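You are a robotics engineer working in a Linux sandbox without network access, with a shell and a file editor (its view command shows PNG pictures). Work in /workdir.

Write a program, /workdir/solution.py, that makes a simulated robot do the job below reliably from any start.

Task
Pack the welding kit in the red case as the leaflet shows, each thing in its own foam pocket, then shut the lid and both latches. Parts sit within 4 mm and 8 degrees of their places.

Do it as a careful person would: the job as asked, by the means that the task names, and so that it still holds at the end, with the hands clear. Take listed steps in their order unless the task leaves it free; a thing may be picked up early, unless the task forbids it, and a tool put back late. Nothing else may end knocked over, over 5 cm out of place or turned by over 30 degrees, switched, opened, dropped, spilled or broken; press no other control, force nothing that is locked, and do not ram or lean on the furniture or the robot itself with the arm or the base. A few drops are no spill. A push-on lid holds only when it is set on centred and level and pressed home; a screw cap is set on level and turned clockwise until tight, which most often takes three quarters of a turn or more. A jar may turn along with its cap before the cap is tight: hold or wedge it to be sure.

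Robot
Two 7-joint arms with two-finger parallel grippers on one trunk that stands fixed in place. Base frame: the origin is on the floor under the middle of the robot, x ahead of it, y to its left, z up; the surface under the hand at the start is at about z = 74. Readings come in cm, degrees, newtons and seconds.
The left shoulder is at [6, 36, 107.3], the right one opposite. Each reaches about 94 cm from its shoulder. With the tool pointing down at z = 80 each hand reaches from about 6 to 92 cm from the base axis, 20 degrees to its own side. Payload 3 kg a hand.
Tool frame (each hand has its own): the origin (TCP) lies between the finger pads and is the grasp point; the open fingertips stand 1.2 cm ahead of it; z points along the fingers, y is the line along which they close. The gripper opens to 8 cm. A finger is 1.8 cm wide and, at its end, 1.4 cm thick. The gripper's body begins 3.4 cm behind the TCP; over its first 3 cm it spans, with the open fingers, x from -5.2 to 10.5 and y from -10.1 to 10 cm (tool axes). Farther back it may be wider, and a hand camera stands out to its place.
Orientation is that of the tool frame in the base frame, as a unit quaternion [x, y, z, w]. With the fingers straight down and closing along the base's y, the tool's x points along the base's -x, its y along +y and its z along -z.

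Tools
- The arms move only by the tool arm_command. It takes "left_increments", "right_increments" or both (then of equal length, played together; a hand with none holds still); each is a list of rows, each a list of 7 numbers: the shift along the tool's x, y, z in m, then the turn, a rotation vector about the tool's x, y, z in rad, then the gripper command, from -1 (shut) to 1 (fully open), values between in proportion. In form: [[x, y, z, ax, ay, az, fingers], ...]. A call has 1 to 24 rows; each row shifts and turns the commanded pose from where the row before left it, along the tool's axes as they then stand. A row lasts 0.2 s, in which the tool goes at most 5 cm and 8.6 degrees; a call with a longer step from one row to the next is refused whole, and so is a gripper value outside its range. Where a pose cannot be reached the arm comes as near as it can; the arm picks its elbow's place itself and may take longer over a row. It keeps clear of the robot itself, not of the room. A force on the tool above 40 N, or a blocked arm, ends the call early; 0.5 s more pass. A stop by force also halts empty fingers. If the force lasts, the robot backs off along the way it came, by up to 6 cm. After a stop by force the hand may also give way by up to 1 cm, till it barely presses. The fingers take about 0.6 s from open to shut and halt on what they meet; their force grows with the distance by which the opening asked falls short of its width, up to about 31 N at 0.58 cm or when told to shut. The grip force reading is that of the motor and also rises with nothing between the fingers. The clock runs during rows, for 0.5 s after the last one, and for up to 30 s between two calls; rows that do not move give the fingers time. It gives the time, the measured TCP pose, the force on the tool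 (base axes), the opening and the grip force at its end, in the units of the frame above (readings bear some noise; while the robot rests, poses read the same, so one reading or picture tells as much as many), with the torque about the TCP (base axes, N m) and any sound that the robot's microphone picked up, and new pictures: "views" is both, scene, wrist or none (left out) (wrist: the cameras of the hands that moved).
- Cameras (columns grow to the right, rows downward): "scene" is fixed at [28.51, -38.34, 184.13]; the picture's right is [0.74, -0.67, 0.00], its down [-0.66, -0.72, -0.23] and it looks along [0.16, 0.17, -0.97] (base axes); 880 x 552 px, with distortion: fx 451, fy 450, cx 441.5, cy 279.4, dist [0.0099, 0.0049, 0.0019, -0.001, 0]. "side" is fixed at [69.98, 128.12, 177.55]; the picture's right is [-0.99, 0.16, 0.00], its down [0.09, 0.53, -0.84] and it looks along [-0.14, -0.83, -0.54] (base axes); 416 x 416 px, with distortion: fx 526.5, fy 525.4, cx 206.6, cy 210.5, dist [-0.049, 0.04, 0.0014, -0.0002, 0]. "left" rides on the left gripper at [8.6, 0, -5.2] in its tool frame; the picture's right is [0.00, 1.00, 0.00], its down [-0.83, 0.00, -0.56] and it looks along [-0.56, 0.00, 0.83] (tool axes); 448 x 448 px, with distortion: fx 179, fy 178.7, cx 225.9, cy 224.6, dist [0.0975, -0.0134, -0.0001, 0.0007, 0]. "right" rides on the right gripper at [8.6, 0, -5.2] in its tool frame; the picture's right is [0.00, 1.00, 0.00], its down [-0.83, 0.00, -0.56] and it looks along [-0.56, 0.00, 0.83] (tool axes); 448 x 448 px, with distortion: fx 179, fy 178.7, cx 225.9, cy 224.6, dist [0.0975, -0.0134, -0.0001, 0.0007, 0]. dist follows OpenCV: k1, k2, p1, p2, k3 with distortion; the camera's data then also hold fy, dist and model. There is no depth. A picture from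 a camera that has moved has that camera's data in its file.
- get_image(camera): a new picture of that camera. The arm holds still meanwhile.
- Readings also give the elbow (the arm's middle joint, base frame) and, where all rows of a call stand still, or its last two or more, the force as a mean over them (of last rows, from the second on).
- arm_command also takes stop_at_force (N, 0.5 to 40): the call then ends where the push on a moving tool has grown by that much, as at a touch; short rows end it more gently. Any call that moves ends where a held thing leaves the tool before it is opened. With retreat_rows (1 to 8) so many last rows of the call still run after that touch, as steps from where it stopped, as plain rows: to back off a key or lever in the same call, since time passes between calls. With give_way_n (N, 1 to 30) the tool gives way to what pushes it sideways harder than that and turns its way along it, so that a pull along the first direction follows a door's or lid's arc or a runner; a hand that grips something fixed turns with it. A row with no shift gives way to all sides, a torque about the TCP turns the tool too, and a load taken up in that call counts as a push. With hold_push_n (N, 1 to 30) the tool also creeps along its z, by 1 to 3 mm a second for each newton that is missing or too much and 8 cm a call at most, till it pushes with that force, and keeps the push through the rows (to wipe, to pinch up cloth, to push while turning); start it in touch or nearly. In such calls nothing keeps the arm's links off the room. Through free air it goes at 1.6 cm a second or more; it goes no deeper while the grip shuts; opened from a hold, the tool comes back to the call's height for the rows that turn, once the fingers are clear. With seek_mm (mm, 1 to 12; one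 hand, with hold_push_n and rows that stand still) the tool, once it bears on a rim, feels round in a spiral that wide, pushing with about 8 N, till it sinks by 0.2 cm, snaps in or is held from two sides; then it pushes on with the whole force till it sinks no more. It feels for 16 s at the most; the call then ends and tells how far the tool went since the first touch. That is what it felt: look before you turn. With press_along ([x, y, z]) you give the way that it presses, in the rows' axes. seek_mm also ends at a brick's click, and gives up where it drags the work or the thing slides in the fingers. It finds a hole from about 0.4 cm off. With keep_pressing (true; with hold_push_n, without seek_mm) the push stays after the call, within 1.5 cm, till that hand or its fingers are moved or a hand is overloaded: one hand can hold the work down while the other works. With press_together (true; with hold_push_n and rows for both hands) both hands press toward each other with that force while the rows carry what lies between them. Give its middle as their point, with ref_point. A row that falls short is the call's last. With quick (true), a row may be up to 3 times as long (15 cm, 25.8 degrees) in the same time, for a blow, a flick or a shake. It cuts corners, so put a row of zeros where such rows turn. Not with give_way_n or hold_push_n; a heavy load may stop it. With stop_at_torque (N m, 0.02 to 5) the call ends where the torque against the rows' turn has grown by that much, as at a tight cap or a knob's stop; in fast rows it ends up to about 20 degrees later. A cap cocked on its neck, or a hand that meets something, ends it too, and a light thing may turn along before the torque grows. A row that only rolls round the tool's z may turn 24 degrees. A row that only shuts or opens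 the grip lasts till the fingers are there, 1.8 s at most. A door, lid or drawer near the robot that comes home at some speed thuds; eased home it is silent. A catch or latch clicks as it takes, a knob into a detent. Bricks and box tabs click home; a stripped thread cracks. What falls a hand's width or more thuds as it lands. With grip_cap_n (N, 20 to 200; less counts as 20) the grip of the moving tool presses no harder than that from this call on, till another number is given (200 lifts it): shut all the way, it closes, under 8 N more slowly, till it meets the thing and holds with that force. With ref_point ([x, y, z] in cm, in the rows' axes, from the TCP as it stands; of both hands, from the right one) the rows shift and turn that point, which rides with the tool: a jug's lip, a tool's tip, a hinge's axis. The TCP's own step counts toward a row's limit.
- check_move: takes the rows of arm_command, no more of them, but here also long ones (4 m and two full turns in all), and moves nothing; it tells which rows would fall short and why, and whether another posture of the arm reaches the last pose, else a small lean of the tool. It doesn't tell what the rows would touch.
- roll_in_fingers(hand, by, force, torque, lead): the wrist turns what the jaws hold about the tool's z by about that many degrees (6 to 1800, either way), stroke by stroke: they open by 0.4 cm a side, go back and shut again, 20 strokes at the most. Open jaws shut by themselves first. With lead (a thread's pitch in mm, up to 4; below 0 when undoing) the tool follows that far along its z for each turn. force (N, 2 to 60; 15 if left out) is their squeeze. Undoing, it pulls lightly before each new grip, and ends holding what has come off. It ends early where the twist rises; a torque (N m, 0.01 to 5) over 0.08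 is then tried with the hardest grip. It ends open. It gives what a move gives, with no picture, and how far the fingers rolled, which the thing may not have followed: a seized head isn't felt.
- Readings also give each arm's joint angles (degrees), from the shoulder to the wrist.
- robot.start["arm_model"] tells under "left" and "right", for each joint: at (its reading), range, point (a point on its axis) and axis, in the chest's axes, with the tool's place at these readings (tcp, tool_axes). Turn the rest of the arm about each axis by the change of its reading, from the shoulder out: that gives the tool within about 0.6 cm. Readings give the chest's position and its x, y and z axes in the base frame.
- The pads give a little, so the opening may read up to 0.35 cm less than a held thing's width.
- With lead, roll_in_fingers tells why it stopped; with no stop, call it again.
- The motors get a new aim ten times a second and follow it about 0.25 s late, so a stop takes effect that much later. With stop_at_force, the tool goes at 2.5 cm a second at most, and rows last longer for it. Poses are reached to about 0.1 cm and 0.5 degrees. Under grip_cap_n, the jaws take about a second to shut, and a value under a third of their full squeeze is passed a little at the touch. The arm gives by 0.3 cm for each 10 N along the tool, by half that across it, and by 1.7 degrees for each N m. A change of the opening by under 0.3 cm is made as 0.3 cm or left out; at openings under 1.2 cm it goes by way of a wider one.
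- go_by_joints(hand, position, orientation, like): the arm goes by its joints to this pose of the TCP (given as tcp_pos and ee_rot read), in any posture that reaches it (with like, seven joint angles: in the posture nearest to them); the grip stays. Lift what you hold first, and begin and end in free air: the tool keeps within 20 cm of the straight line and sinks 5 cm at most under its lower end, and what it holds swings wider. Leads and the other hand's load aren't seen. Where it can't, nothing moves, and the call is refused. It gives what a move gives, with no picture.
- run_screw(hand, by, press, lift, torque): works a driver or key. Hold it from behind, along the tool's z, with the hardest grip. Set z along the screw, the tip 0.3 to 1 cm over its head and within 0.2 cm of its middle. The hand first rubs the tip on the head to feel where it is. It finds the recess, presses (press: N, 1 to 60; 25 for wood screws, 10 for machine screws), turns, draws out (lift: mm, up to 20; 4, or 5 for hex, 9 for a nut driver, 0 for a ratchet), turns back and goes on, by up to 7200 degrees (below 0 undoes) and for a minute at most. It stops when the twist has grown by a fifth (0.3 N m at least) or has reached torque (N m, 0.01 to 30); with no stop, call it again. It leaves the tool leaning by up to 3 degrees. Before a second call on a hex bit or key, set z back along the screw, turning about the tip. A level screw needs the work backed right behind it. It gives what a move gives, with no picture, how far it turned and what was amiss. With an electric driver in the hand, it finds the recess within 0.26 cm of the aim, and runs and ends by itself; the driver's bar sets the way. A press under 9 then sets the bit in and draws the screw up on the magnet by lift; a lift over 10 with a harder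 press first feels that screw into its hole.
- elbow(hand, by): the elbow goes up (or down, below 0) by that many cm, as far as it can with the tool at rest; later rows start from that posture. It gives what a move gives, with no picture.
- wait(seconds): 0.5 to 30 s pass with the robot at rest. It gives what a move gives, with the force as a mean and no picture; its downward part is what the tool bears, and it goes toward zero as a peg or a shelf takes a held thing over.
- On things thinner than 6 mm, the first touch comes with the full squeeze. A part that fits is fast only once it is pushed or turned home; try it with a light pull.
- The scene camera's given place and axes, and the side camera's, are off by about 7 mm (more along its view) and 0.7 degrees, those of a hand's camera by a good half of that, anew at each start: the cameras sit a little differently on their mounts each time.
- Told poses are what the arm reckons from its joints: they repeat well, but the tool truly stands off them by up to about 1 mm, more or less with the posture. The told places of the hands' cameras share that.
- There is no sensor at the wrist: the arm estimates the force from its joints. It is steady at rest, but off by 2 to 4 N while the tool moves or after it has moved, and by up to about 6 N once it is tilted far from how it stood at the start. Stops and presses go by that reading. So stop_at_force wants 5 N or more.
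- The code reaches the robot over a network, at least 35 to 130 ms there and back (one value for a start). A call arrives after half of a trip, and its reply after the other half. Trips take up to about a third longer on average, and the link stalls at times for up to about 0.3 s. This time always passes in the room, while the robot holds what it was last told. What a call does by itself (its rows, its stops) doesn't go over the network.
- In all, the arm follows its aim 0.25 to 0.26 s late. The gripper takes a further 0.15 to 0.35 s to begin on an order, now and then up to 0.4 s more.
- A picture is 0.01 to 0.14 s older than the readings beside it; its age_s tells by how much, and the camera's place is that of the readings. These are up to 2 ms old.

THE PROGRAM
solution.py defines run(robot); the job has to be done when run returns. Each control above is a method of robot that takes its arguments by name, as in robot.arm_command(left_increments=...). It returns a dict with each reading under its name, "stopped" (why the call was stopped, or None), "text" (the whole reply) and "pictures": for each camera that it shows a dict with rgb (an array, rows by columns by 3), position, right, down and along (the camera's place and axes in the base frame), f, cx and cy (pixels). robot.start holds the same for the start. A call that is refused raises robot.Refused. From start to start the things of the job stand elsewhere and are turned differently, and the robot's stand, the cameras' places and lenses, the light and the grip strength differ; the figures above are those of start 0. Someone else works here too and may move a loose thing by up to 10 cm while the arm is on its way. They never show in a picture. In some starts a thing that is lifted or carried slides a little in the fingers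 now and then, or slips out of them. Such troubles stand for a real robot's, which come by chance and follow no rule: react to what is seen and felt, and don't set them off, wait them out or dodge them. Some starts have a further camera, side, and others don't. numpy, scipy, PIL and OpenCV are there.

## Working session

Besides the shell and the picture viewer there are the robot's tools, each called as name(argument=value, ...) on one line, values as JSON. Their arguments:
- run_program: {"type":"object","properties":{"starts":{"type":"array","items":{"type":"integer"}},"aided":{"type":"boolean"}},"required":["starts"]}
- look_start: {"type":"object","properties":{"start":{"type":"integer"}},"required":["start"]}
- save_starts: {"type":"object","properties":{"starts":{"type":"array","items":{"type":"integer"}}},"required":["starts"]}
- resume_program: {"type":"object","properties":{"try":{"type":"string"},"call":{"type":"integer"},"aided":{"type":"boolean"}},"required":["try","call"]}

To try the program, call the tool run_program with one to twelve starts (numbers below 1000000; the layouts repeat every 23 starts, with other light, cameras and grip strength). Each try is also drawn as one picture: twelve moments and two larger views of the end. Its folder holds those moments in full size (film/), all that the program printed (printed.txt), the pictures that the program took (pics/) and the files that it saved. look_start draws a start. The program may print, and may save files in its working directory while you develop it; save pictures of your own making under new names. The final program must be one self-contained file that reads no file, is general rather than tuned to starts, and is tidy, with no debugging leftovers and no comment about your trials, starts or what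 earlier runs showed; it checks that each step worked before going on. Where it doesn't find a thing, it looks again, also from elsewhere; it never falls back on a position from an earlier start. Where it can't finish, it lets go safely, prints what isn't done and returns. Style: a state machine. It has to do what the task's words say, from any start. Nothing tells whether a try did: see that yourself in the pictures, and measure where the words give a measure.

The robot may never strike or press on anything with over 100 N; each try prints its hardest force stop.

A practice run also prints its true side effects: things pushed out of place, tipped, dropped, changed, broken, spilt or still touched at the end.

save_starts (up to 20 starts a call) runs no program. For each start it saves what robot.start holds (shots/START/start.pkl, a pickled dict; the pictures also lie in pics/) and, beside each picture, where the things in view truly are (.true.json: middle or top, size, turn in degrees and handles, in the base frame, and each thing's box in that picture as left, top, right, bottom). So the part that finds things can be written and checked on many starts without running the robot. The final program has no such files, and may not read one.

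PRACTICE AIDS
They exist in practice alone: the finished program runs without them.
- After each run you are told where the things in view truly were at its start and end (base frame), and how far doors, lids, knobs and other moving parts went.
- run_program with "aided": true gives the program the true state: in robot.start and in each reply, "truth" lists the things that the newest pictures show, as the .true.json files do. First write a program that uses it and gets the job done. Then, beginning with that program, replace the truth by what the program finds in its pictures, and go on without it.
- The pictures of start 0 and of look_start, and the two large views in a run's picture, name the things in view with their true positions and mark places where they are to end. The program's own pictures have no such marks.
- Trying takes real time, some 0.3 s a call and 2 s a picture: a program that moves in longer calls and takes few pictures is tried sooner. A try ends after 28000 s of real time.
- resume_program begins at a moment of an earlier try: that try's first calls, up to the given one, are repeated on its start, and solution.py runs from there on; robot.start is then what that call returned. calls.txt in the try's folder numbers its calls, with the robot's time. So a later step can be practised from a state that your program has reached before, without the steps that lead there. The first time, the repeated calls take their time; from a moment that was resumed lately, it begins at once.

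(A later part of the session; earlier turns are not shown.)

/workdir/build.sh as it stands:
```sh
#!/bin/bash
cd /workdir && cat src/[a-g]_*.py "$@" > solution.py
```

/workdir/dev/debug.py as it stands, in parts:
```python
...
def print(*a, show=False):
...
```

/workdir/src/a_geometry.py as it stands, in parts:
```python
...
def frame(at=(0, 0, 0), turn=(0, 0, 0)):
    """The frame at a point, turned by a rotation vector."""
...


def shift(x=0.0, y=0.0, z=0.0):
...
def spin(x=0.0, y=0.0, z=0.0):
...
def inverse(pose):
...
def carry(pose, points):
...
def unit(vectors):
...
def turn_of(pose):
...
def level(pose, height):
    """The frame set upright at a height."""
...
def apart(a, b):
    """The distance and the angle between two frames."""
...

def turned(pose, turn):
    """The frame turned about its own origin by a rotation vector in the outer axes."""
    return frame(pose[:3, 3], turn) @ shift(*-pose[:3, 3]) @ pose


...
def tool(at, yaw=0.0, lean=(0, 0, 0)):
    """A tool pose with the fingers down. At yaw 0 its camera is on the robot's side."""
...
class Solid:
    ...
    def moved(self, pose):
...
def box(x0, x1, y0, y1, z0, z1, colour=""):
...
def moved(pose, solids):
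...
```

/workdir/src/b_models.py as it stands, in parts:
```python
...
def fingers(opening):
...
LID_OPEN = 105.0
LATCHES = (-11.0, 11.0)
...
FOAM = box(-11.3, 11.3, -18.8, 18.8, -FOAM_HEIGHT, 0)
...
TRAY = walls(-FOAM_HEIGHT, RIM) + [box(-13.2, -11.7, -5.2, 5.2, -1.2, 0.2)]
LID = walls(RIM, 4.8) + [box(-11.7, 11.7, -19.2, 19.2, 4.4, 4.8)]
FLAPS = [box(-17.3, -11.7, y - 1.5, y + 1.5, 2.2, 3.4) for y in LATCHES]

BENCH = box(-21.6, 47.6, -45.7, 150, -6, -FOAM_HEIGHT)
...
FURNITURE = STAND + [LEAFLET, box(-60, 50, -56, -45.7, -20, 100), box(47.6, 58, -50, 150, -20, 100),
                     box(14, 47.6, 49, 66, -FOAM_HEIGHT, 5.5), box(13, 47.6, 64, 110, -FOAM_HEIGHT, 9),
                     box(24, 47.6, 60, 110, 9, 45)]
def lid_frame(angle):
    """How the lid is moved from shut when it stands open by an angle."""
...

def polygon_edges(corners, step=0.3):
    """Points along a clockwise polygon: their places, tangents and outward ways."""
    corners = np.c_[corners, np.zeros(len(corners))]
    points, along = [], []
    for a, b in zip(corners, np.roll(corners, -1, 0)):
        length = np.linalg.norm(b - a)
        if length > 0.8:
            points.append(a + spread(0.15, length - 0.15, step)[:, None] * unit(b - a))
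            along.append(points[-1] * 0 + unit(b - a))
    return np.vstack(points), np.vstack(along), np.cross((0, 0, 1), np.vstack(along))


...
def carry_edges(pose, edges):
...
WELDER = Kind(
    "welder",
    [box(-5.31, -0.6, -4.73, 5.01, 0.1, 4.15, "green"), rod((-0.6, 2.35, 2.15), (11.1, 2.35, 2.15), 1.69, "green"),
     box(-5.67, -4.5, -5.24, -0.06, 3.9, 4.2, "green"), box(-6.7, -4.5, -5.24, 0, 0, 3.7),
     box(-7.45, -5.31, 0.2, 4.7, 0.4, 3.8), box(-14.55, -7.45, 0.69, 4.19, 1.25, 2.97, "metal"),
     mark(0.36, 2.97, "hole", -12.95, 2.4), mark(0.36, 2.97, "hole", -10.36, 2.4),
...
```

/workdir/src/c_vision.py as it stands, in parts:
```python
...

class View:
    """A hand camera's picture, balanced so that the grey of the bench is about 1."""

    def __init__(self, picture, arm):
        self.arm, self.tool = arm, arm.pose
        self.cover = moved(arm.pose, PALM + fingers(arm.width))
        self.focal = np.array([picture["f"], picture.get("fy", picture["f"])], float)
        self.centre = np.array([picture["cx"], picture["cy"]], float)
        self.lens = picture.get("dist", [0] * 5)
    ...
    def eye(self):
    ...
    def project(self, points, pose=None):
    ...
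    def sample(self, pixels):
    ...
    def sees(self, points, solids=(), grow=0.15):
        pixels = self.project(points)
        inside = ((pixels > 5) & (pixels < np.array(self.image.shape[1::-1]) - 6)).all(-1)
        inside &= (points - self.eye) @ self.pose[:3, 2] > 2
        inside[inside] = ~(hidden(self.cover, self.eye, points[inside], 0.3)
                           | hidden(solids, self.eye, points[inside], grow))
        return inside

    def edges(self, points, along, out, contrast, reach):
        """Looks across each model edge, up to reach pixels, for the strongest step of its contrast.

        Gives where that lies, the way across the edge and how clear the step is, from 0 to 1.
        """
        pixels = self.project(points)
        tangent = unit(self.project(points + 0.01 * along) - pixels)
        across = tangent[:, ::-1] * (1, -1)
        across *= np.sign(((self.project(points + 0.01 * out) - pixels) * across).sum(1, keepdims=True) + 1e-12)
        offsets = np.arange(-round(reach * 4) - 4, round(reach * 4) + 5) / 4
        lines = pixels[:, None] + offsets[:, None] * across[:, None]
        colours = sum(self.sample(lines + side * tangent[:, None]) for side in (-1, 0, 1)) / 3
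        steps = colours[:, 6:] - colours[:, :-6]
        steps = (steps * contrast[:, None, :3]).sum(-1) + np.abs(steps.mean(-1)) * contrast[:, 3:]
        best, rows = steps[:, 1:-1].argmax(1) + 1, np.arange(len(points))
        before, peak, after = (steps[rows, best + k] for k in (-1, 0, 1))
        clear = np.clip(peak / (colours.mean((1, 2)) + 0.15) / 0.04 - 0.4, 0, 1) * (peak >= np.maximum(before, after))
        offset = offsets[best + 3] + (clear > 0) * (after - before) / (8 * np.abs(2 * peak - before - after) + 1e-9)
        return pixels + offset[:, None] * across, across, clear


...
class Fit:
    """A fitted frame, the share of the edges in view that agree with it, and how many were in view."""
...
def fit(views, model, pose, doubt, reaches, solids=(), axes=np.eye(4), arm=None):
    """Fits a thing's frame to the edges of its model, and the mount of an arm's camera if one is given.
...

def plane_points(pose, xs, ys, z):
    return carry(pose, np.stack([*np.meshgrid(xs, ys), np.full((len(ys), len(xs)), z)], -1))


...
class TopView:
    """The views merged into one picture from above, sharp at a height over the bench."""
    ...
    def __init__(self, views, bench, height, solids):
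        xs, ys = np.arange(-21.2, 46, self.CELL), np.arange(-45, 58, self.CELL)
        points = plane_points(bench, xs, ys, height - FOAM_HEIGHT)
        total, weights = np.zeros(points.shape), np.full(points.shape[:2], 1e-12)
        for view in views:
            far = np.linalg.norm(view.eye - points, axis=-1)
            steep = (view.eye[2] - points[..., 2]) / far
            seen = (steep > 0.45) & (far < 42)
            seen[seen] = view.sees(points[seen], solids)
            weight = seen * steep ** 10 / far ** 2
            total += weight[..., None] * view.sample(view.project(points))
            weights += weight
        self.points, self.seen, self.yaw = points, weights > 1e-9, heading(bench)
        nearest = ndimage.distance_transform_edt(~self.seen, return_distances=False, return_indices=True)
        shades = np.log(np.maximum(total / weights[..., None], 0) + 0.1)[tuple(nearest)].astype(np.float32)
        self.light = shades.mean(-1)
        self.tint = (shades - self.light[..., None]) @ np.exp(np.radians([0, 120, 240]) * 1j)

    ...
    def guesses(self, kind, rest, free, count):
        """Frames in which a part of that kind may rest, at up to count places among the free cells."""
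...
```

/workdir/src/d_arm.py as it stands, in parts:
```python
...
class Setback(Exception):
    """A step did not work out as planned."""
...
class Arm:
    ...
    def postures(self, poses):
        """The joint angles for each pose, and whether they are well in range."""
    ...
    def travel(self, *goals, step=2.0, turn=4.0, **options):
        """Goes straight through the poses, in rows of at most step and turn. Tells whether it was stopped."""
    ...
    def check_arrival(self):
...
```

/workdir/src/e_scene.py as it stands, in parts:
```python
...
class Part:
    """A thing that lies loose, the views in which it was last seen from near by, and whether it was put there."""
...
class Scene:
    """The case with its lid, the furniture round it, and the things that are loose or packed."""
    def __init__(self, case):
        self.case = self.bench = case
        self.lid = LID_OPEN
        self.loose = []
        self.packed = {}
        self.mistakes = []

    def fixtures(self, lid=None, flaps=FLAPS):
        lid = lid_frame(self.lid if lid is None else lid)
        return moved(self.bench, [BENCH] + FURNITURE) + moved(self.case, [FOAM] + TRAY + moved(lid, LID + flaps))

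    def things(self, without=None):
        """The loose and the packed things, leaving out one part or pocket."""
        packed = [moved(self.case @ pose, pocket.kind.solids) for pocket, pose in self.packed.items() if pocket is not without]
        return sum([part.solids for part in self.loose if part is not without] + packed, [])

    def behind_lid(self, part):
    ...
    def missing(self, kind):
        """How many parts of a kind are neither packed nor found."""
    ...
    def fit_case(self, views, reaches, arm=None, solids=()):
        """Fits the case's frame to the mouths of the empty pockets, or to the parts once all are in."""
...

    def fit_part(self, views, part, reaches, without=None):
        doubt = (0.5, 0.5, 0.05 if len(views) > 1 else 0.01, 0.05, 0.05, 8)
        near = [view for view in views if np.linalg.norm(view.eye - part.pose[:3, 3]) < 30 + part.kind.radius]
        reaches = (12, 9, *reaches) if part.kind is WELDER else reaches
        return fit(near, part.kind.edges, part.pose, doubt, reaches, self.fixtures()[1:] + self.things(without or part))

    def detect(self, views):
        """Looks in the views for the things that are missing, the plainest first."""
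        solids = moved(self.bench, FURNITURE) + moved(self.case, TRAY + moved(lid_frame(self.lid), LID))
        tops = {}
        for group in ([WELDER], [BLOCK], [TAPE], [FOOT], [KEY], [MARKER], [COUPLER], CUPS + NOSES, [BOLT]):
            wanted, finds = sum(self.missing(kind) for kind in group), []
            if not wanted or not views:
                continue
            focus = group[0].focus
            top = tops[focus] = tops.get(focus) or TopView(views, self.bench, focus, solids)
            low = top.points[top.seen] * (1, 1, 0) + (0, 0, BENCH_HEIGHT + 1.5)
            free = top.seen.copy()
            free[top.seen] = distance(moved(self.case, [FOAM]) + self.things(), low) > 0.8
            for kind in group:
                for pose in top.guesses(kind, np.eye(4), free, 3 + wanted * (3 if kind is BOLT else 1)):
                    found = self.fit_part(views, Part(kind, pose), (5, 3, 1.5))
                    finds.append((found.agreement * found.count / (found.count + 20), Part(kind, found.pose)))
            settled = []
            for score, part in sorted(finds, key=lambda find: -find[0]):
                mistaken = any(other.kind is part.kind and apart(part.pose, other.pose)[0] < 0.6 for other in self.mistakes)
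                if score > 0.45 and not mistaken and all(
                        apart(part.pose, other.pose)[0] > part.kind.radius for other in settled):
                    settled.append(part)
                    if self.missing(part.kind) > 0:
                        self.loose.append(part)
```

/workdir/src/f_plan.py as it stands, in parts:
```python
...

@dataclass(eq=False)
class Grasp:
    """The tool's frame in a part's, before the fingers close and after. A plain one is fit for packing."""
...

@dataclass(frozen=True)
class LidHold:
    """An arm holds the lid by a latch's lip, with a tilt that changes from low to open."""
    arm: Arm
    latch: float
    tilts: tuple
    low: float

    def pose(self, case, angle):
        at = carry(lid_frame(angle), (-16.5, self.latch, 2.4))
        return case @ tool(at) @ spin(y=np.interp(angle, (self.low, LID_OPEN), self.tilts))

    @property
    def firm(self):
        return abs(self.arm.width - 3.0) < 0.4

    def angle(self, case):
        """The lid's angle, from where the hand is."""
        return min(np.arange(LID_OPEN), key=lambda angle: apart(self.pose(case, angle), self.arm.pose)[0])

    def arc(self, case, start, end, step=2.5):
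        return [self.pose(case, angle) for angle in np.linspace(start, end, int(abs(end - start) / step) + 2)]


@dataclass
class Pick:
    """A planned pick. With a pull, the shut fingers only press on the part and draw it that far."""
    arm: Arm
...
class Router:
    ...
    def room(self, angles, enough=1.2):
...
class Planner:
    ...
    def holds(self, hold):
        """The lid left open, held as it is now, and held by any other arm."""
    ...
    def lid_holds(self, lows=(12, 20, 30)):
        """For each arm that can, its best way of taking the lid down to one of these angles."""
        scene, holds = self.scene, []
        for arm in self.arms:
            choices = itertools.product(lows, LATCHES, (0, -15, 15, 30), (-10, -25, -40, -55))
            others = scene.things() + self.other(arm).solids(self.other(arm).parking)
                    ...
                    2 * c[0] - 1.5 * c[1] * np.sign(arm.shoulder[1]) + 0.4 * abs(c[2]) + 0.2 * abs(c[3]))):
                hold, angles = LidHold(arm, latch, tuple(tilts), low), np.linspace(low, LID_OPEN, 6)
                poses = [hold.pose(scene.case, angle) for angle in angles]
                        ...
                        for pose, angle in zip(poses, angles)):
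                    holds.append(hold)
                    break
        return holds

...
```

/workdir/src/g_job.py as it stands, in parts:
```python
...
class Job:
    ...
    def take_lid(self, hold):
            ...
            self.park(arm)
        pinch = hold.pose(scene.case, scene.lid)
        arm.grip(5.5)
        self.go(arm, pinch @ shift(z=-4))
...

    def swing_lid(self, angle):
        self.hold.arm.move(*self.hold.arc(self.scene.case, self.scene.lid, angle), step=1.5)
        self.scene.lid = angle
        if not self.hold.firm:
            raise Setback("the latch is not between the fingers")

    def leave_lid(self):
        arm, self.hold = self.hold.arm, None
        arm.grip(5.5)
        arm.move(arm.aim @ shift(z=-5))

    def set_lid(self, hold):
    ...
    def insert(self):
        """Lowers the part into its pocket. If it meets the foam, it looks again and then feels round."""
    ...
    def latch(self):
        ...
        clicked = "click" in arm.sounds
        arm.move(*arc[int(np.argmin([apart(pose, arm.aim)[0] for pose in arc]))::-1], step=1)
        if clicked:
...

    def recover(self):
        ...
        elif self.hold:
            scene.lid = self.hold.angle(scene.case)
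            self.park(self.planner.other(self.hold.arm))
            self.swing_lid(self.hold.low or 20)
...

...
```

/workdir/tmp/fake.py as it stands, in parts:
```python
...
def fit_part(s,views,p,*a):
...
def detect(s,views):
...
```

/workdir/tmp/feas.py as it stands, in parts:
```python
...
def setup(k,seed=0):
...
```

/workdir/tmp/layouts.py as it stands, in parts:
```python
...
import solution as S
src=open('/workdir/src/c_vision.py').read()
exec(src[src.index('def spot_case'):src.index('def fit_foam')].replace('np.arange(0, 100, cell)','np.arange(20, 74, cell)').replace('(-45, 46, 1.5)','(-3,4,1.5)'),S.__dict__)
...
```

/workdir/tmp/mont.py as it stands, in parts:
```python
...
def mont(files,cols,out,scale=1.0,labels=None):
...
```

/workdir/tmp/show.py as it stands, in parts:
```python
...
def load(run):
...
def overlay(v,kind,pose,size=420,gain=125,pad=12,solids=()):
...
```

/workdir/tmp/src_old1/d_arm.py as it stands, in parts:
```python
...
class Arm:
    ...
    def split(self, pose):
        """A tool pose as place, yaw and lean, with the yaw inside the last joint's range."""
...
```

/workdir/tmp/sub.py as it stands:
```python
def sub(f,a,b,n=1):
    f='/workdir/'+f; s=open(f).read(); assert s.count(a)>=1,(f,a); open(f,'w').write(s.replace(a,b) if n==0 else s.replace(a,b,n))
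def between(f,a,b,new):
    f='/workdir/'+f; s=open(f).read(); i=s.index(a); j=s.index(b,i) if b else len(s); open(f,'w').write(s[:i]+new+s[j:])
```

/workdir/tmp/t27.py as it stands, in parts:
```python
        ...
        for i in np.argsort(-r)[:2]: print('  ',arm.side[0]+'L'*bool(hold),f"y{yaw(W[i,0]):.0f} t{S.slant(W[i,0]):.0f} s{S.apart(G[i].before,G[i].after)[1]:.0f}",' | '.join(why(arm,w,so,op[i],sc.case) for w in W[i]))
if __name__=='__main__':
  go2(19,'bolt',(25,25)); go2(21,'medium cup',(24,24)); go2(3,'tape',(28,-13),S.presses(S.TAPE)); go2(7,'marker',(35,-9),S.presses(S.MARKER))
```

View /workdir/tmp/a.png

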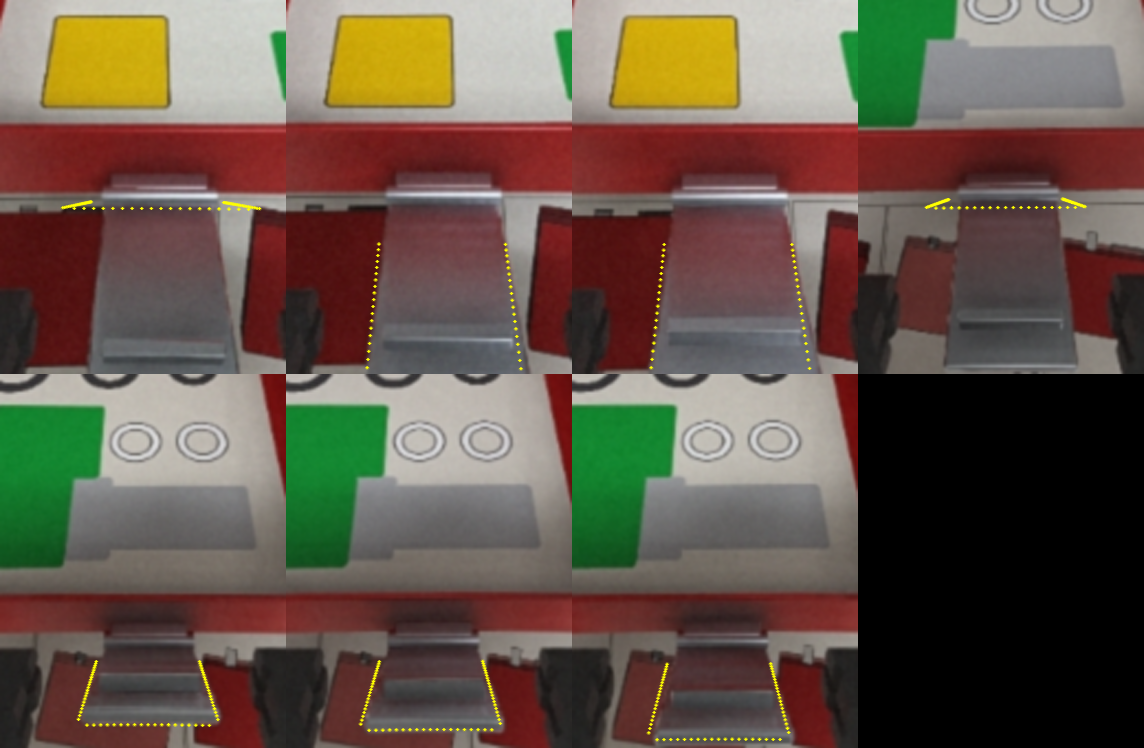

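```bash
cd /workdir; python3 - <<'E'
import sys; sys.path.insert(0,'tmp')
from sub import *
sub('src/b_models.py',"FLAPS = [box(-17.3, -11.7, y - 1.5, y + 1.5, 2.2, 3.4) for y in LATCHES]\n","FLAP = box(-4.5, 1.1, -1.5, 1.5, -0.9, 0.3)\n")
sub('src/b_models.py',"def polygon_edges(",'''def flap_frame(latch, fold):
    """The hinge of a latch's flap on the shut lid, with the flap folded down by an angle."""
    return frame((-12.8, latch, 3.1), (0, -fold, 0))


def polygon_edges(''')
sub('src/e_scene.py',"        self.lid = LID_OPEN\n","        self.lid = LID_OPEN\n        self.folds = dict.fromkeys(LATCHES, 0.0)\n")
between('src/e_scene.py',"    def fixtures(","    def things(",'''    def fixtures(self, lid=None, flaps=LATCHES):
        lid = moved(lid_frame(self.lid if lid is None else lid),
                    LID + [FLAP.moved(flap_frame(latch, self.folds[latch])) for latch in flaps])
        return moved(self.bench, [BENCH] + FURNITURE) + moved(self.case, [FOAM] + TRAY + lid)

''')
between('src/f_plan.py',"@dataclass(frozen=True)\nclass LidHold","@dataclass\nclass Pick",'''@dataclass(frozen=True)
class LidHold:
    """An arm holds the lid by a latch's lip, with a tilt that changes from low to open.

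    The flap folds as the lid is raised and unfolds as it is lowered, so that it twists less in the fingers.
    """
    arm: Arm
    latch: float
    tilts: tuple
    low: float
    FOLD = 45

    def pose(self, case, angle, fold=0.0):
        at = carry(lid_frame(angle) @ flap_frame(self.latch, fold), (-3.7, 0, -0.7))
        return case @ tool(at) @ spin(y=np.interp(angle, (self.low + 30, LID_OPEN), self.tilts))

    def swing(self, start, end, fold, step=2.5):
        """The lid's angles and the flap's folds on the way from start to end."""
        angles = np.linspace(start, end, int(abs(end - start) / step) + 2)
        return list(zip(angles, np.clip(fold + angles - start, 0, self.FOLD)))

    @property
    def firm(self):
        return abs(self.arm.width - 3.0) < 0.4


''')
between('src/f_plan.py',"                hold, angles = LidHold(","                    holds.append(hold)",'''                hold = LidHold(arm, latch, tuple(tilts), low)
                stages = hold.swing(LID_OPEN, low, 0, 25) + hold.swing(low, LID_OPEN, 0, 25)[1:]
                poses = [hold.pose(scene.case, *stage) for stage in stages]
                if arm.postures(poses + [poses[end] @ shift(z=-4) for end in (0, -1)])[1].all() and all(
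                        arm.room(pose, scene.fixtures(angle, []) + others, 5)[0] > 0.3
                        for pose, (angle, _) in zip(poses, stages)):
''')
sub('src/g_job.py',"hold.pose(scene.case, scene.lid)\n","hold.pose(scene.case, scene.lid, scene.folds[hold.latch])\n")
between('src/g_job.py',"    def swing_lid(","    def leave_lid(",'''    def swing_lid(self, angle):
        hold, scene = self.hold, self.scene
        stages = hold.swing(scene.lid, angle, scene.folds[hold.latch])
        poses = [hold.pose(scene.case, *stage) for stage in stages]
        hold.arm.travel(*poses, step=1.5)
        scene.lid, scene.folds[hold.latch] = stages[nearest(poses, hold.arm.pose)]
        hold.arm.check_arrival()
        if not hold.firm:
            raise Setback("the latch is not between the fingers")

''')
sub('src/g_job.py',"            scene.lid = self.hold.angle(scene.case)\n","")
sub('src/g_job.py',"arc[int(np.argmin([apart(pose, arm.aim)[0] for pose in arc]))::-1]","arc[nearest(arc, arm.aim)::-1]")
sub('src/a_geometry.py',"def turned(",'''def nearest(poses, pose):
    """The number of the frame that lies nearest to a given one."""
    return int(np.argmin([apart(other, pose)[0] for other in poses]))


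def turned(''')
sub('src/c_vision.py',"        nearest = ndimage","        closest = ndimage"); sub('src/c_vision.py',"[tuple(nearest)]","[tuple(closest)]")
E
grep -n "FLAPS\|turned(" src/*.py | head; ./build.sh dev/debug.py
cat > tmp/t41.py <<'E'
from feas import *
for k in range(23):
    sc,arms,pl=setup(k); print(k,sc.case[:2,3].round(),[(h.arm.side[0],h.latch,h.tilts,h.low) for h in pl.lid_holds()+pl.lid_holds((0,))],flush=True)
E
cd tmp; python3 t41.py | sed 's/\.0//g; s/ //g' | sort -t'[' -k2,2 -u; ls ../runs; cat ../dev/k2.py | head -20
```

```text
src/a_geometry.py:79:def turned(pose, turn):
9[41.-14.][('r',-11,(30,-10),20),('l',11,(0,-10),12),('r',11,(0,-10),0),('l',11,(0,-10),0)]
20[41.-35.][('r',-11,(30,-10),20),('l',11,(15,-25),12),('l',11,(0,-55),0)]
7[46.-9.][('r',-11,(15,-10),12),('l',11,(0,-10),12),('r',11,(0,-10),0),('l',11,(0,-10),0)]
14[47.-10.][('r',-11,(15,-10),12),('l',11,(0,-10),12),('l',-11,(0,-25),0)]
0[47.-19.][('r',-11,(15,-10),20),('l',11,(0,-10),12),('r',11,(0,-10),0),('l',11,(0,-10),0)]
13[47.-29.][('r',-11,(15,-10),20),('l',11,(0,-25),12),('r',11,(0,-10),0),('l',11,(0,-25),0)]
5[47.-9.][('r',-11,(15,-10),12),('l',11,(0,-10),12),('l',-11,(0,-25),0)]
16[51.-14.][('r',-11,(15,-10),12),('l',11,(0,-10),12),('r',-11,(0,-10),0),('l',-11,(0,-55),0)]
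19[51.-15.][('r',-11,(15,-10),12),('l',11,(0,-10),12),('r',-11,(0,-10),0)]
18[51.-24.][('r',-11,(15,-10),12),('l',11,(0,-25),12),('r',11,(0,-10),0),('l',11,(0,-25),0)]
15[56.-10.][('r',-11,(0,-10),12),('l',11,(0,-10),12),('r',-11,(0,-10),0),('l',11,(0,-10),0)]
2[56.-19.][('r',-11,(0,-10),12),('l',11,(0,-25),12),('r',-11,(0,-10),0),('l',11,(-15,-25),0)]
3[56.-9.][('r',-11,(0,-10),12),('l',11,(0,-10),12),('r',-11,(0,-10),0),('l',11,(0,-10),0)]
1[57.-19.][('r',-11,(0,-10),12),('l',11,(0,-25),12),('r',-11,(0,-10),0)]
6[57.-9.][('r',-11,(0,-10),12),('l',11,(0,-10),12)]
003_start1
004_start12
005_start12
006_start12
007_start12
008_start12
009_start12
009_start20
010_start12
010_start20
011_start12
012_start12
012_start3
013_start12
014_start12
015_start100
015_start101
015_start102
015_start103
015_start104
015_start105
015_start106
015_start107
015_start108
015_start109
015_start110
015_start111
016_start12
016_start8
017_start12
018_start12
019_start12
020_start0
020_start12
020_start5
021_start5

SKIP = set()
Job.pocket = property(lambda s: [p for p in s.scene.empty_pockets() if p not in SKIP][0])
def _search(s):
    SKIP.add(s.pocket); return State.CHOOSE
Job.search = _search
_choose = Job.choose
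def choose(s):
    if not [p for p in s.scene.empty_pockets() if p not in SKIP]: return State.DONE
    TRIES[s.pocket] = TRIES.get(s.pocket, 0) + 1
    if TRIES[s.pocket] > 4:
        SKIP.add(s.pocket); return State.CHOOSE
    return _choose(s)
TRIES = {}
Planner.lid_holds = lambda s, *a: []
Job.choose = choose
def _recover(s):
    s.setbacks += 1
    if s.setbacks > 12: return State.DONE
    if not s.plan:
```

```bash
cd /workdir; cat > tmp/det.py <<'E'
import sys; sys.path.insert(0,'/workdir/tmp')
from show import *
import time,glob,os
np.set_printoptions(suppress=True,precision=2,linewidth=170)
def kind_of(n):
    for k in S.KIT:
        if k.name in n: return k
def setup(run,a=13,b=26):
    d,vs=load(run); sc=S.Scene(S.level(d['case'],S.FOAM_TOP)); vs=vs[:b]
    T={(t['name'],tuple(t['centre'])):t for v in vs[:b] for t in v.e['truth'] or []}
    truth=[S.Part(kind_of(t['name']),S.frame((*t['centre'][:2],74),(0,0,t['yaw']))) for t in T.values() if kind_of(t['name']) not in (None,S.KEY)]
    return sc,vs[a:b],truth
def uv(sc,p): return tuple(S.carry(S.inverse(sc.bench),p.pose[:3,3])[:2].round().astype(int).tolist())
def nm(k): return ''.join(w[:3] for w in k.name.split()[:2])
def one(run):
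    sc,vs,truth=setup(run); t=time.time(); sc.detect(vs); t=time.time()-t; out=[]
    for p in truth:
        q=min(sc.loose,key=lambda q:S.apart(p.pose,q.pose)[0]); far=S.apart(p.pose,q.pose)[0]
        if far<.6 and q.kind is p.kind: continue
        if sc.behind_lid(p) and far>1: continue
        f=sc.fit_part(vs,p,(5,3,1.5),q if far<1 else None)
        out.append(f"{'MISS' if far>1 else 'as-'+nm(q.kind)} {nm(p.kind)}{uv(sc,p)} {f.agreement:.2f}/{f.count}")
    for q in sc.loose:
        if q.kind not in (S.BLOCK,S.KEY) and min(S.apart(p.pose,q.pose)[0] for p in truth)>1: out.append(f"FALSE {nm(q.kind)}{uv(sc,q)}")
    if sc.missing(S.BLOCK): out.append('noblock')
    return f"{run} {t:.0f}s key{[uv(sc,q) for q in sc.loose if q.kind is S.KEY]} "+'; '.join(out)
if __name__=='__main__':
    from multiprocessing import Pool
    runs=[os.path.basename(r) for pat in sys.argv[1:] for r in sorted(glob.glob(f'/workdir/runs/{pat}*'))]
    with Pool(2) as P:
        for l in P.imap(one,runs): print(l.replace(', ',',').replace('_start',':'),flush=True)
E
OMP_NUM_THREADS=1 python3 tmp/det.py 020 015
```

```text
020:0 21s key[(21,-28)] MISS smanos(-19,37) 0.80/154; MISS medcup(21,26) 0.80/232
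020:12 21s key[] 
020:5 19s key[(18,-25)] MISS smacup(-18,13) 0.85/230; MISS larcup(-7,32) 0.83/270; MISS tapmea(-16,-24) 0.83/84
015:100 22s key[(20,-32)] 
015:101 22s key[] MISS smacup(-11,26) 0.70/269; MISS medcup(3,44) 0.74/497; MISS larcup(6,33) 0.78/498; MISS larnos(-4,25) 0.64/323
015:102 21s key[] MISS larcup(-1,31) 0.73/435; MISS bol(14,30) 0.47/370
015:103 21s key[(19,-14)] MISS smacup(-17,20) 0.87/118
015:104 21s key[] 
015:105 22s key[(20,-28)] MISS larcup(-5,45) 0.79/310
015:106 22s key[] MISS smacup(7,44) 0.76/533; MISS larcup(-19,45) 0.72/98; MISS bol(11,23) 0.62/96; MISS mar(-4,-22) 0.41/67; FALSE mar(-7,-23)
015:107 22s key[] MISS smacup(-18,38) 0.78/236
015:108 23s key[(18,-30)] MISS smacup(-18,13) 0.84/224; MISS medcup(8,23) 0.85/126; MISS larcup(4,35) 0.80/548; MISS larnos(-2,24) 0.79/252
015:109 21s key[(24,-28)] MISS medcup(-17,16) 0.54/232; MISS larcup(10,30) 0.64/339
015:110 23s key[(22,-22)] MISS medcup(-12,25) 0.75/290; MISS larcup(-3,30) 0.68/368; MISS stafoo(-13,44) 0.51/128
015:111 21s key[(19,-34)] MISS smacup(4,43) 0.81/501; MISS bol(25,25) 0.55/94; MISS tapmea(-16,-25) 0.87/91
```

```bash
cd /workdir; cat > tmp/t42.py <<'E'
from det import *
run=sys.argv[1]
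sc,vs,truth=setup(run)
solids = S.moved(sc.bench, S.FURNITURE) + S.moved(sc.case, S.TRAY + S.moved(S.lid_frame(105), S.LID))
top=S.TopView(vs,sc.bench,1.3,solids)
im=np.clip(np.exp(top.light)*110,0,255).astype(np.uint8)*top.seen
cv2.imwrite('/workdir/tmp/a.png',cv2.resize(im.T[::-1,::-1],None,fx=2,fy=2))
for kind in S.CUPS+S.NOSES:
    o=[]
    for pose in top.guesses(kind,np.eye(4),top.seen,9):
        p=min(truth,key=lambda p:S.apart(p.pose,pose)[0]); e=S.apart(p.pose,pose)[0]
        f=sc.fit_part(vs,S.Part(kind,pose),(5,3,1.5))
        o.append(f"{nm(p.kind)}:{e:.1f}>{S.apart(p.pose,f.pose)[0]:.1f}:{f.agreement:.2f}" if e<3 else f"{uv(sc,S.Part(kind,pose))}{f.agreement:.1f}".replace(' ',''))
    print(nm(kind),' '.join(o))
E
cd tmp; python3 t42.py 020_start5
```

```text
smacup tapmea:0.7>0.5:0.23 smacup:1.0>0.6:0.26 (3,15)0.1 smanos:0.2>0.1:0.56 (3,12)0.1 medcup:0.8>0.7:0.20 wel:2.7>2.7:0.30 (13,-18)0.3 (19,-28)0.2
medcup tapmea:0.7>0.8:0.13 smacup:0.3>0.3:0.45 (13,-18)0.3 smanos:0.1>0.3:0.29 medcup:0.3>0.0:0.87 (0,-34)0.3 larcup:1.4>1.2:0.22 (-3,11)0.1 wel:2.9>3.1:0.30
larcup smacup:0.4>0.4:0.13 medcup:0.2>0.2:0.14 (13,-18)0.2 mednos:0.1>0.2:0.22 smanos:0.2>0.3:0.17 (-2,5)0.1 (-5,-31)0.2 larcup:1.7>1.6:0.21 larnos:0.5>0.2:0.31
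smanos tapmea:0.7>0.5:0.30 smacup:1.0>0.7:0.28 (3,15)0.1 smanos:0.2>0.1:0.94 (3,12)0.1 medcup:0.8>0.9:0.33 wel:2.7>2.8:0.32 (13,-18)0.3 (19,-28)0.2
mednos tapmea:0.7>0.7:0.16 smacup:0.3>0.3:0.27 (13,-18)0.2 smanos:0.1>0.1:0.17 medcup:0.3>0.1:0.62 (0,-34)0.2 larcup:1.4>1.5:0.24 (-3,11)0.2 wel:2.9>3.1:0.36
larnos smacup:0.4>0.6:0.22 medcup:0.2>0.2:0.19 (13,-18)0.2 mednos:0.1>0.1:0.34 smanos:0.2>0.1:0.24 (-2,5)0.1 (-5,-31)0.2 larcup:1.7>1.6:0.25 larnos:0.5>0.1:0.69
```

View /workdir/tmp/a.png

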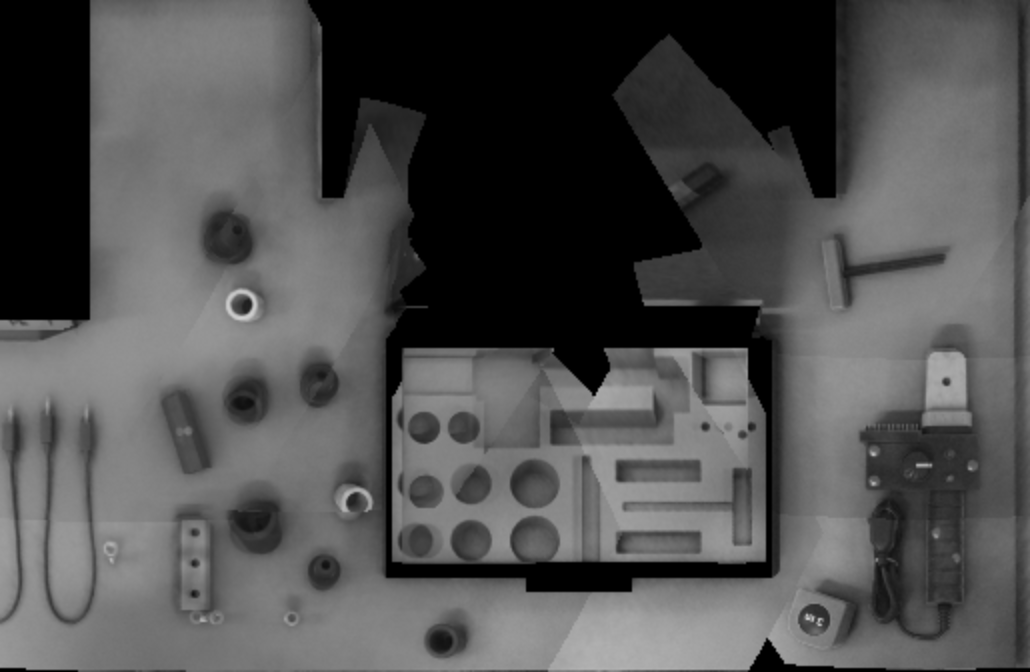

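```bash
cd /workdir; python3 - <<'E'
import sys; sys.path.insert(0,'tmp')
from sub import *
sub('src/c_vision.py','''    def edges(self, points, along, out, contrast, reach):''','''    def across(self, points, along, out):
        """The way out across each edge in the picture."""
        pixels = self.project(points)
        across = unit(self.project(points + 0.01 * along) - pixels)[:, ::-1] * (1, -1)
        return across * np.sign(((self.project(points + 0.01 * out) - pixels) * across).sum(1, keepdims=True) + 1e-12)

    def edges(self, points, along, out, contrast, reach):''')
sub('src/c_vision.py','''        pixels = self.project(points)
        tangent = unit(self.project(points + 0.01 * along) - pixels)
        across = tangent[:, ::-1] * (1, -1)
        across *= np.sign(((self.project(points + 0.01 * out) - pixels) * across).sum(1, keepdims=True) + 1e-12)
''','''        pixels, across = self.project(points), self.across(points, along, out)
        tangent = across[:, ::-1] * (1, -1)
''')
sub('src/c_vision.py','''        steps = colours[:, 6:] - colours[:, :-6]
        steps = (steps * contrast[:, None, :3]).sum(-1) + np.abs(steps.mean(-1)) * contrast[:, 3:]
''','''        steps = step_of(colours[:, 6:] - colours[:, :-6], contrast[:, None])
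''')
sub('src/c_vision.py','''class View:''','''def step_of(change, contrast):
    """How much of a change of colour is of the expected kind."""
    return (change * contrast[..., :3]).sum(-1) + np.abs(change.mean(-1)) * contrast[..., 3]


class View:''')
sub('src/c_vision.py','''def plane_points(''','''def slide(views, model, pose, reach, solids=()):
    """The frame shifted on the level, by up to reach, to where its model's edges show best; and how well."""
    shifts = plane_points(np.eye(4), *[np.linspace(-reach, reach, 15)] * 2, 0).reshape(-1, 1, 3)
    scores = [np.zeros((len(shifts), 10))]
    for view in views:
        edges = carry_edges(pose, model(carry(inverse(pose), view.eye)))
        points, along, out, contrast = (column[view.sees(edges[0], solids)][::2] for column in edges)
        if len(points):
            pixels, across = view.project(points + shifts), view.across(points, along, out)
            inner, outer = view.sample(pixels - 1.3 * across), view.sample(pixels + 1.3 * across)
            scores.append(np.clip(step_of(outer - inner, contrast) / ((outer + inner).mean(-1) + 0.3) / 0.08, -0.5, 1))
    scores = np.hstack(scores).mean(1)
    return shift(*shifts[scores.argmax(), 0]) @ pose, scores.max()


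def plane_points(''')
sub('src/e_scene.py','''    def fit_part(self, views, part, reaches, without=None):
        doubt = (0.5, 0.5, 0.05 if len(views) > 1 else 0.01, 0.05, 0.05, 8)
        near = [view for view in views if np.linalg.norm(view.eye - part.pose[:3, 3]) < 30 + part.kind.radius]
        reaches = (12, 9, *reaches) if part.kind is WELDER else reaches
        return fit(near, part.kind.edges, part.pose, doubt, reaches, self.fixtures()[1:] + self.things(without or part))
''','''    def fit_part(self, views, part, reaches, without=None, search=0.0):
        """Fits a part that stands on the bench, after a search that far round its supposed place."""
        kind, pose = part.kind, part.pose
        doubt = (0.5, 0.5, 0.05 if len(views) > 1 else 0.01, 0.05, 0.05, 8)
        views = [view for view in views if np.linalg.norm(view.eye - pose[:3, 3]) < 30 + kind.radius]
        solids = self.fixtures()[1:] + self.things(without or part)
        if search:
            pose, score = slide(views, kind.edges, pose, search, solids)
            if score < 0.12:
                return Fit(pose)
        return fit(views, kind.edges, pose, doubt, (12, 9, *reaches) if kind is WELDER else reaches, solids)
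''')
sub('src/e_scene.py',"self.fit_part(views, Part(kind, pose), (5, 3, 1.5))","self.fit_part(views, Part(kind, pose), (4, 2.5, 1.5), search=1.8)")
E
./build.sh dev/debug.py; OMP_NUM_THREADS=1 python3 tmp/det.py 020 015
```

```text
020:0 25s key[(21,-28)] 
020:12 24s key[] MISS mar(9,-24) 0.63/171
020:5 24s key[(18,-25)] 
015:100 27s key[(20,-32)] 
015:101 28s key[(21,-16)] 
015:102 26s key[] 
015:103 26s key[(19,-14)] 
015:104 26s key[] 
015:105 27s key[(20,-28)] 
015:106 28s key[] MISS mar(-4,-22) 0.41/67; FALSE mar(-7,-23)
015:107 28s key[] 
015:108 28s key[(18,-30)] 
015:109 25s key[(24,-28)] MISS mar(3,-23) 0.79/131
015:110 28s key[(22,-22)] MISS stafoo(-13,44) 0.51/128; FALSE bol(14,50)
015:111 28s key[(19,-34)] MISS bol(25,25) 0.55/94; FALSE bol(14,50)
```

```bash
cd /workdir; cat > tmp/t43.py <<'E'
from det import *
ims=[];labels=[]
for run,name,at in eval(sys.argv[1]):
    sc,vs,truth=setup(run)
    p=min([p for p in truth if nm(p.kind)==name],key=lambda p:np.hypot(*np.subtract(uv(sc,p),at)))
    solids = S.moved(sc.bench, S.FURNITURE) + S.moved(sc.case, S.TRAY + S.moved(S.lid_frame(105), S.LID))
    top=S.TopView(vs,sc.bench,p.kind.focus,solids); o=[]
    for n,pose in enumerate(top.guesses(p.kind,np.eye(4),top.seen,20)):
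        e,a=S.apart(p.pose,pose)
        if e<5:
            f=sc.fit_part(vs,S.Part(p.kind,pose),(4,2.5,1.5),search=1.8); o.append(f"#{n} {e:.1f},{a:.0f}>{S.apart(p.pose,f.pose)[0]:.1f},{S.apart(p.pose,f.pose)[1]:.0f}:{f.agreement:.2f}/{f.count}")
    print(run,name,o)
    near=sorted(vs,key=lambda v:-v.sees(S.carry(p.pose,p.kind.shell),sc.fixtures()[1:]).mean()+.01*np.linalg.norm(v.eye-p.pose[:3,3]))[:2]
    for v in near: ims.append(overlay(v,p.kind,p.pose,280,solids=sc.fixtures()[1:])); labels.append(f"{run} {np.linalg.norm(v.eye-p.pose[:3,3]):.0f}")
mont(ims,4,'/workdir/tmp/a.png',1,labels)
E
cd tmp; python3 t43.py "[('020_start12','mar',(9,-24)),('015_start106','mar',(-4,-22)),('015_start109','mar',(3,-23)),('015_start110','stafoo',(-13,44)),('015_start111','bol',(25,25)),('015_start102','bol',(14,30))]"
```

```text
020_start12 mar ['#0 0.3,7>0.2,3:0.32/170', '#8 4.0,83>2.2,83:0.16/113']
015_start106 mar ['#0 0.2,6>0.2,2:0.50/180', '#2 3.2,176>3.1,180:0.61/172', '#13 2.9,154>3.1,153:0.25/118', '#15 4.7,94>4.4,93:0.18/172']
015_start109 mar ['#0 0.2,7>0.1,4:0.34/132', '#10 3.3,17>2.9,17:0.17/144', '#13 4.5,93>5.6,91:0.11/122']
015_start110 stafoo ['#0 0.2,2>0.1,0:0.51/128', '#2 4.6,2>2.6,1:0.23/125', '#6 3.8,132>3.9,131:0.11/133', '#7 3.8,102>3.0,99:0.12/128', '#8 3.9,42>5.8,47:0.11/123', '#9 1.6,142>0.1,142:0.28/111']
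015_start111 bol ['#5 0.3,38>0.3,38:0.50/93']
015_start102 bol ['#9 0.1,36>0.1,34:0.51/372']
```

View /workdir/tmp/a.png

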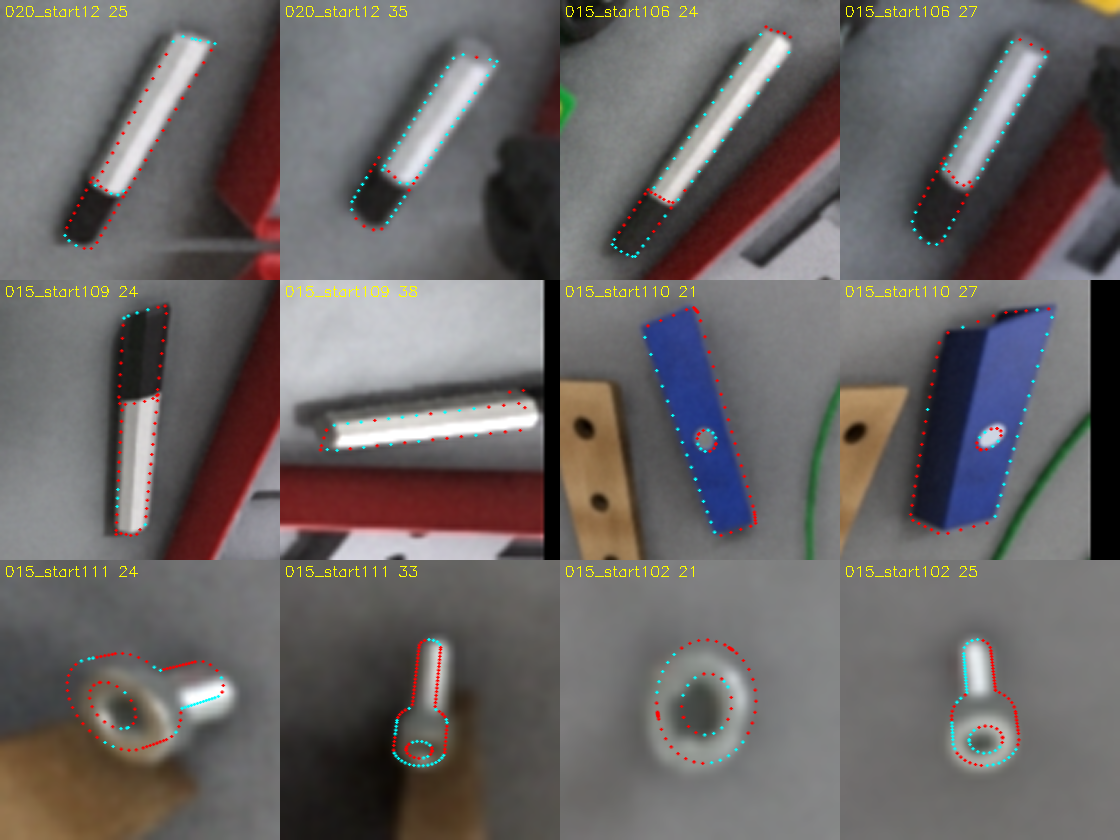

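```bash
cd /workdir; python3 - <<'E'
import sys; sys.path.insert(0,'tmp')
from sub import *
sub('tmp/det.py',"vs=vs[:b]\n","""vs=vs[:b]
    if run<'016':
        f=f'/workdir/tmp/cal_{run}.pkl'
        if not os.path.exists(f):
            for grp in (vs[1:7],vs[7:13]): sc.case=sc.fit_case(grp,(4,3,2,1.5),grp[0].arm).pose
            pickle.dump((sc.case,vs[1].arm.mount,vs[7].arm.mount),open(f,'wb'))
        sc.case,vs[1].arm.mount,vs[7].arm.mount=pickle.load(open(f,'rb')); sc.bench=S.level(sc.case,S.FOAM_TOP)
""")
sub('src/e_scene.py','''            pose, score = slide(views, kind.edges, pose, search, solids)
''','''            pose, score = max((slide(views, kind.edges, spun, search, solids)
                               for spun in [turned(pose, (0, 0, yaw)) for yaw in ((0, -7, 7) if kind.repeat else (0,))]),
                              key=lambda result: result[1])
''')
sub('src/e_scene.py',"(4, 2.5, 1.5), search=1.8)","(4, 3, 2, 1.5), search=1.8)")
sub('tmp/det.py',"        if far<.6 and q.kind is p.kind: continue\n","""        if far<.6 and q.kind is p.kind:
            f=sc.fit_part(vs,q,(1.5,)); g=f.agreement*f.count/(f.count+20)
            if g<.55: out.append(f"weak {nm(p.kind)} {g:.2f}")
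            continue
""")
E
./build.sh dev/debug.py; OMP_NUM_THREADS=1 python3 tmp/det.py 020 015
```

```text
020:0 28s key[(21,-28)] 
020:12 26s key[] 
020:5 26s key[(18,-25)] 
015:100 29s key[(21,-32)] 
015:101 30s key[(43,-25)] 
015:102 28s key[] weak mednos 0.51; weak stafoo 0.51
015:103 29s key[(19,-14)] weak bol 0.54; weak bol 0.53
015:104 29s key[] 
015:105 28s key[(20,-28)] weak bol 0.52
015:106 27s key[] MISS larcup(-19,45) 0.72/98; weak bol 0.53; weak bol 0.50; MISS mar(-4,-22) 0.41/79; FALSE mar(-7,-23)
015:107 28s key[] 
015:108 29s key[(18,-30)] weak bol 0.52; weak bol 0.44; weak tapmea 0.52; weak mar 0.52
015:109 26s key[(24,-28)] weak bol 0.52
015:110 29s key[(22,-22)] weak mednos 0.42; weak bol 0.51; weak bol 0.48; weak stafoo 0.51; weak tapmea 0.52
015:111 27s key[(19,-34)] MISS bol(25,25) 0.50/93
```

```bash
cd /workdir/tmp; cat > t44.py <<'E'
from det import *
ims=[];labels=[]
for run,name in (('015_start106','mar'),('015_start108','mar'),('015_start110','mednos')):
    sc,vs,truth=setup(run)
    p=[p for p in truth if nm(p.kind)==name][0]
    for pose in (p.pose,p.pose@S.shift(y=-3.2)@S.spin(z=180))[:1+(run[-1]=='6')]:
        f=sc.fit_part(vs,S.Part(p.kind,pose),(4,3,2,1.5),search=1.0); print(run,f.agreement,f.count,(S.inverse(pose)@f.pose)[:3,3],S.turn_of(S.inverse(pose)@f.pose))
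        near=sorted([v for v in vs if np.linalg.norm(v.eye-p.pose[:3,3])<35 and v.sees(S.carry(p.pose,p.kind.shell),sc.fixtures()[1:]).mean()>.3],key=lambda v:np.linalg.norm(v.eye-p.pose[:3,3]))
        for v in (near*4)[:4]: ims.append(overlay(v,p.kind,f.pose,260,solids=sc.fixtures()[1:])); labels.append(f"{run[-3:]} {v.arm.side} {np.linalg.norm(v.eye-p.pose[:3,3]):.0f}")
mont(ims,4,'/workdir/tmp/a.png',1,labels)
E
python3 t44.py
```

```text
015_start106 0.6352122760061545 180 [ 0.01  0.07 -0.04] [-0.    0.   -0.12]
015_start106 0.6092273966524806 173 [-0.01 -0.05 -0.05] [ 0.   -0.   -0.19]
015_start108 0.6378705815498147 85 [0.   0.08 0.03] [-0.    0.   -0.52]
015_start110 0.5670887777989354 168 [-0.03 -0.04 -0.02] [-0.    0.   -2.02]
```

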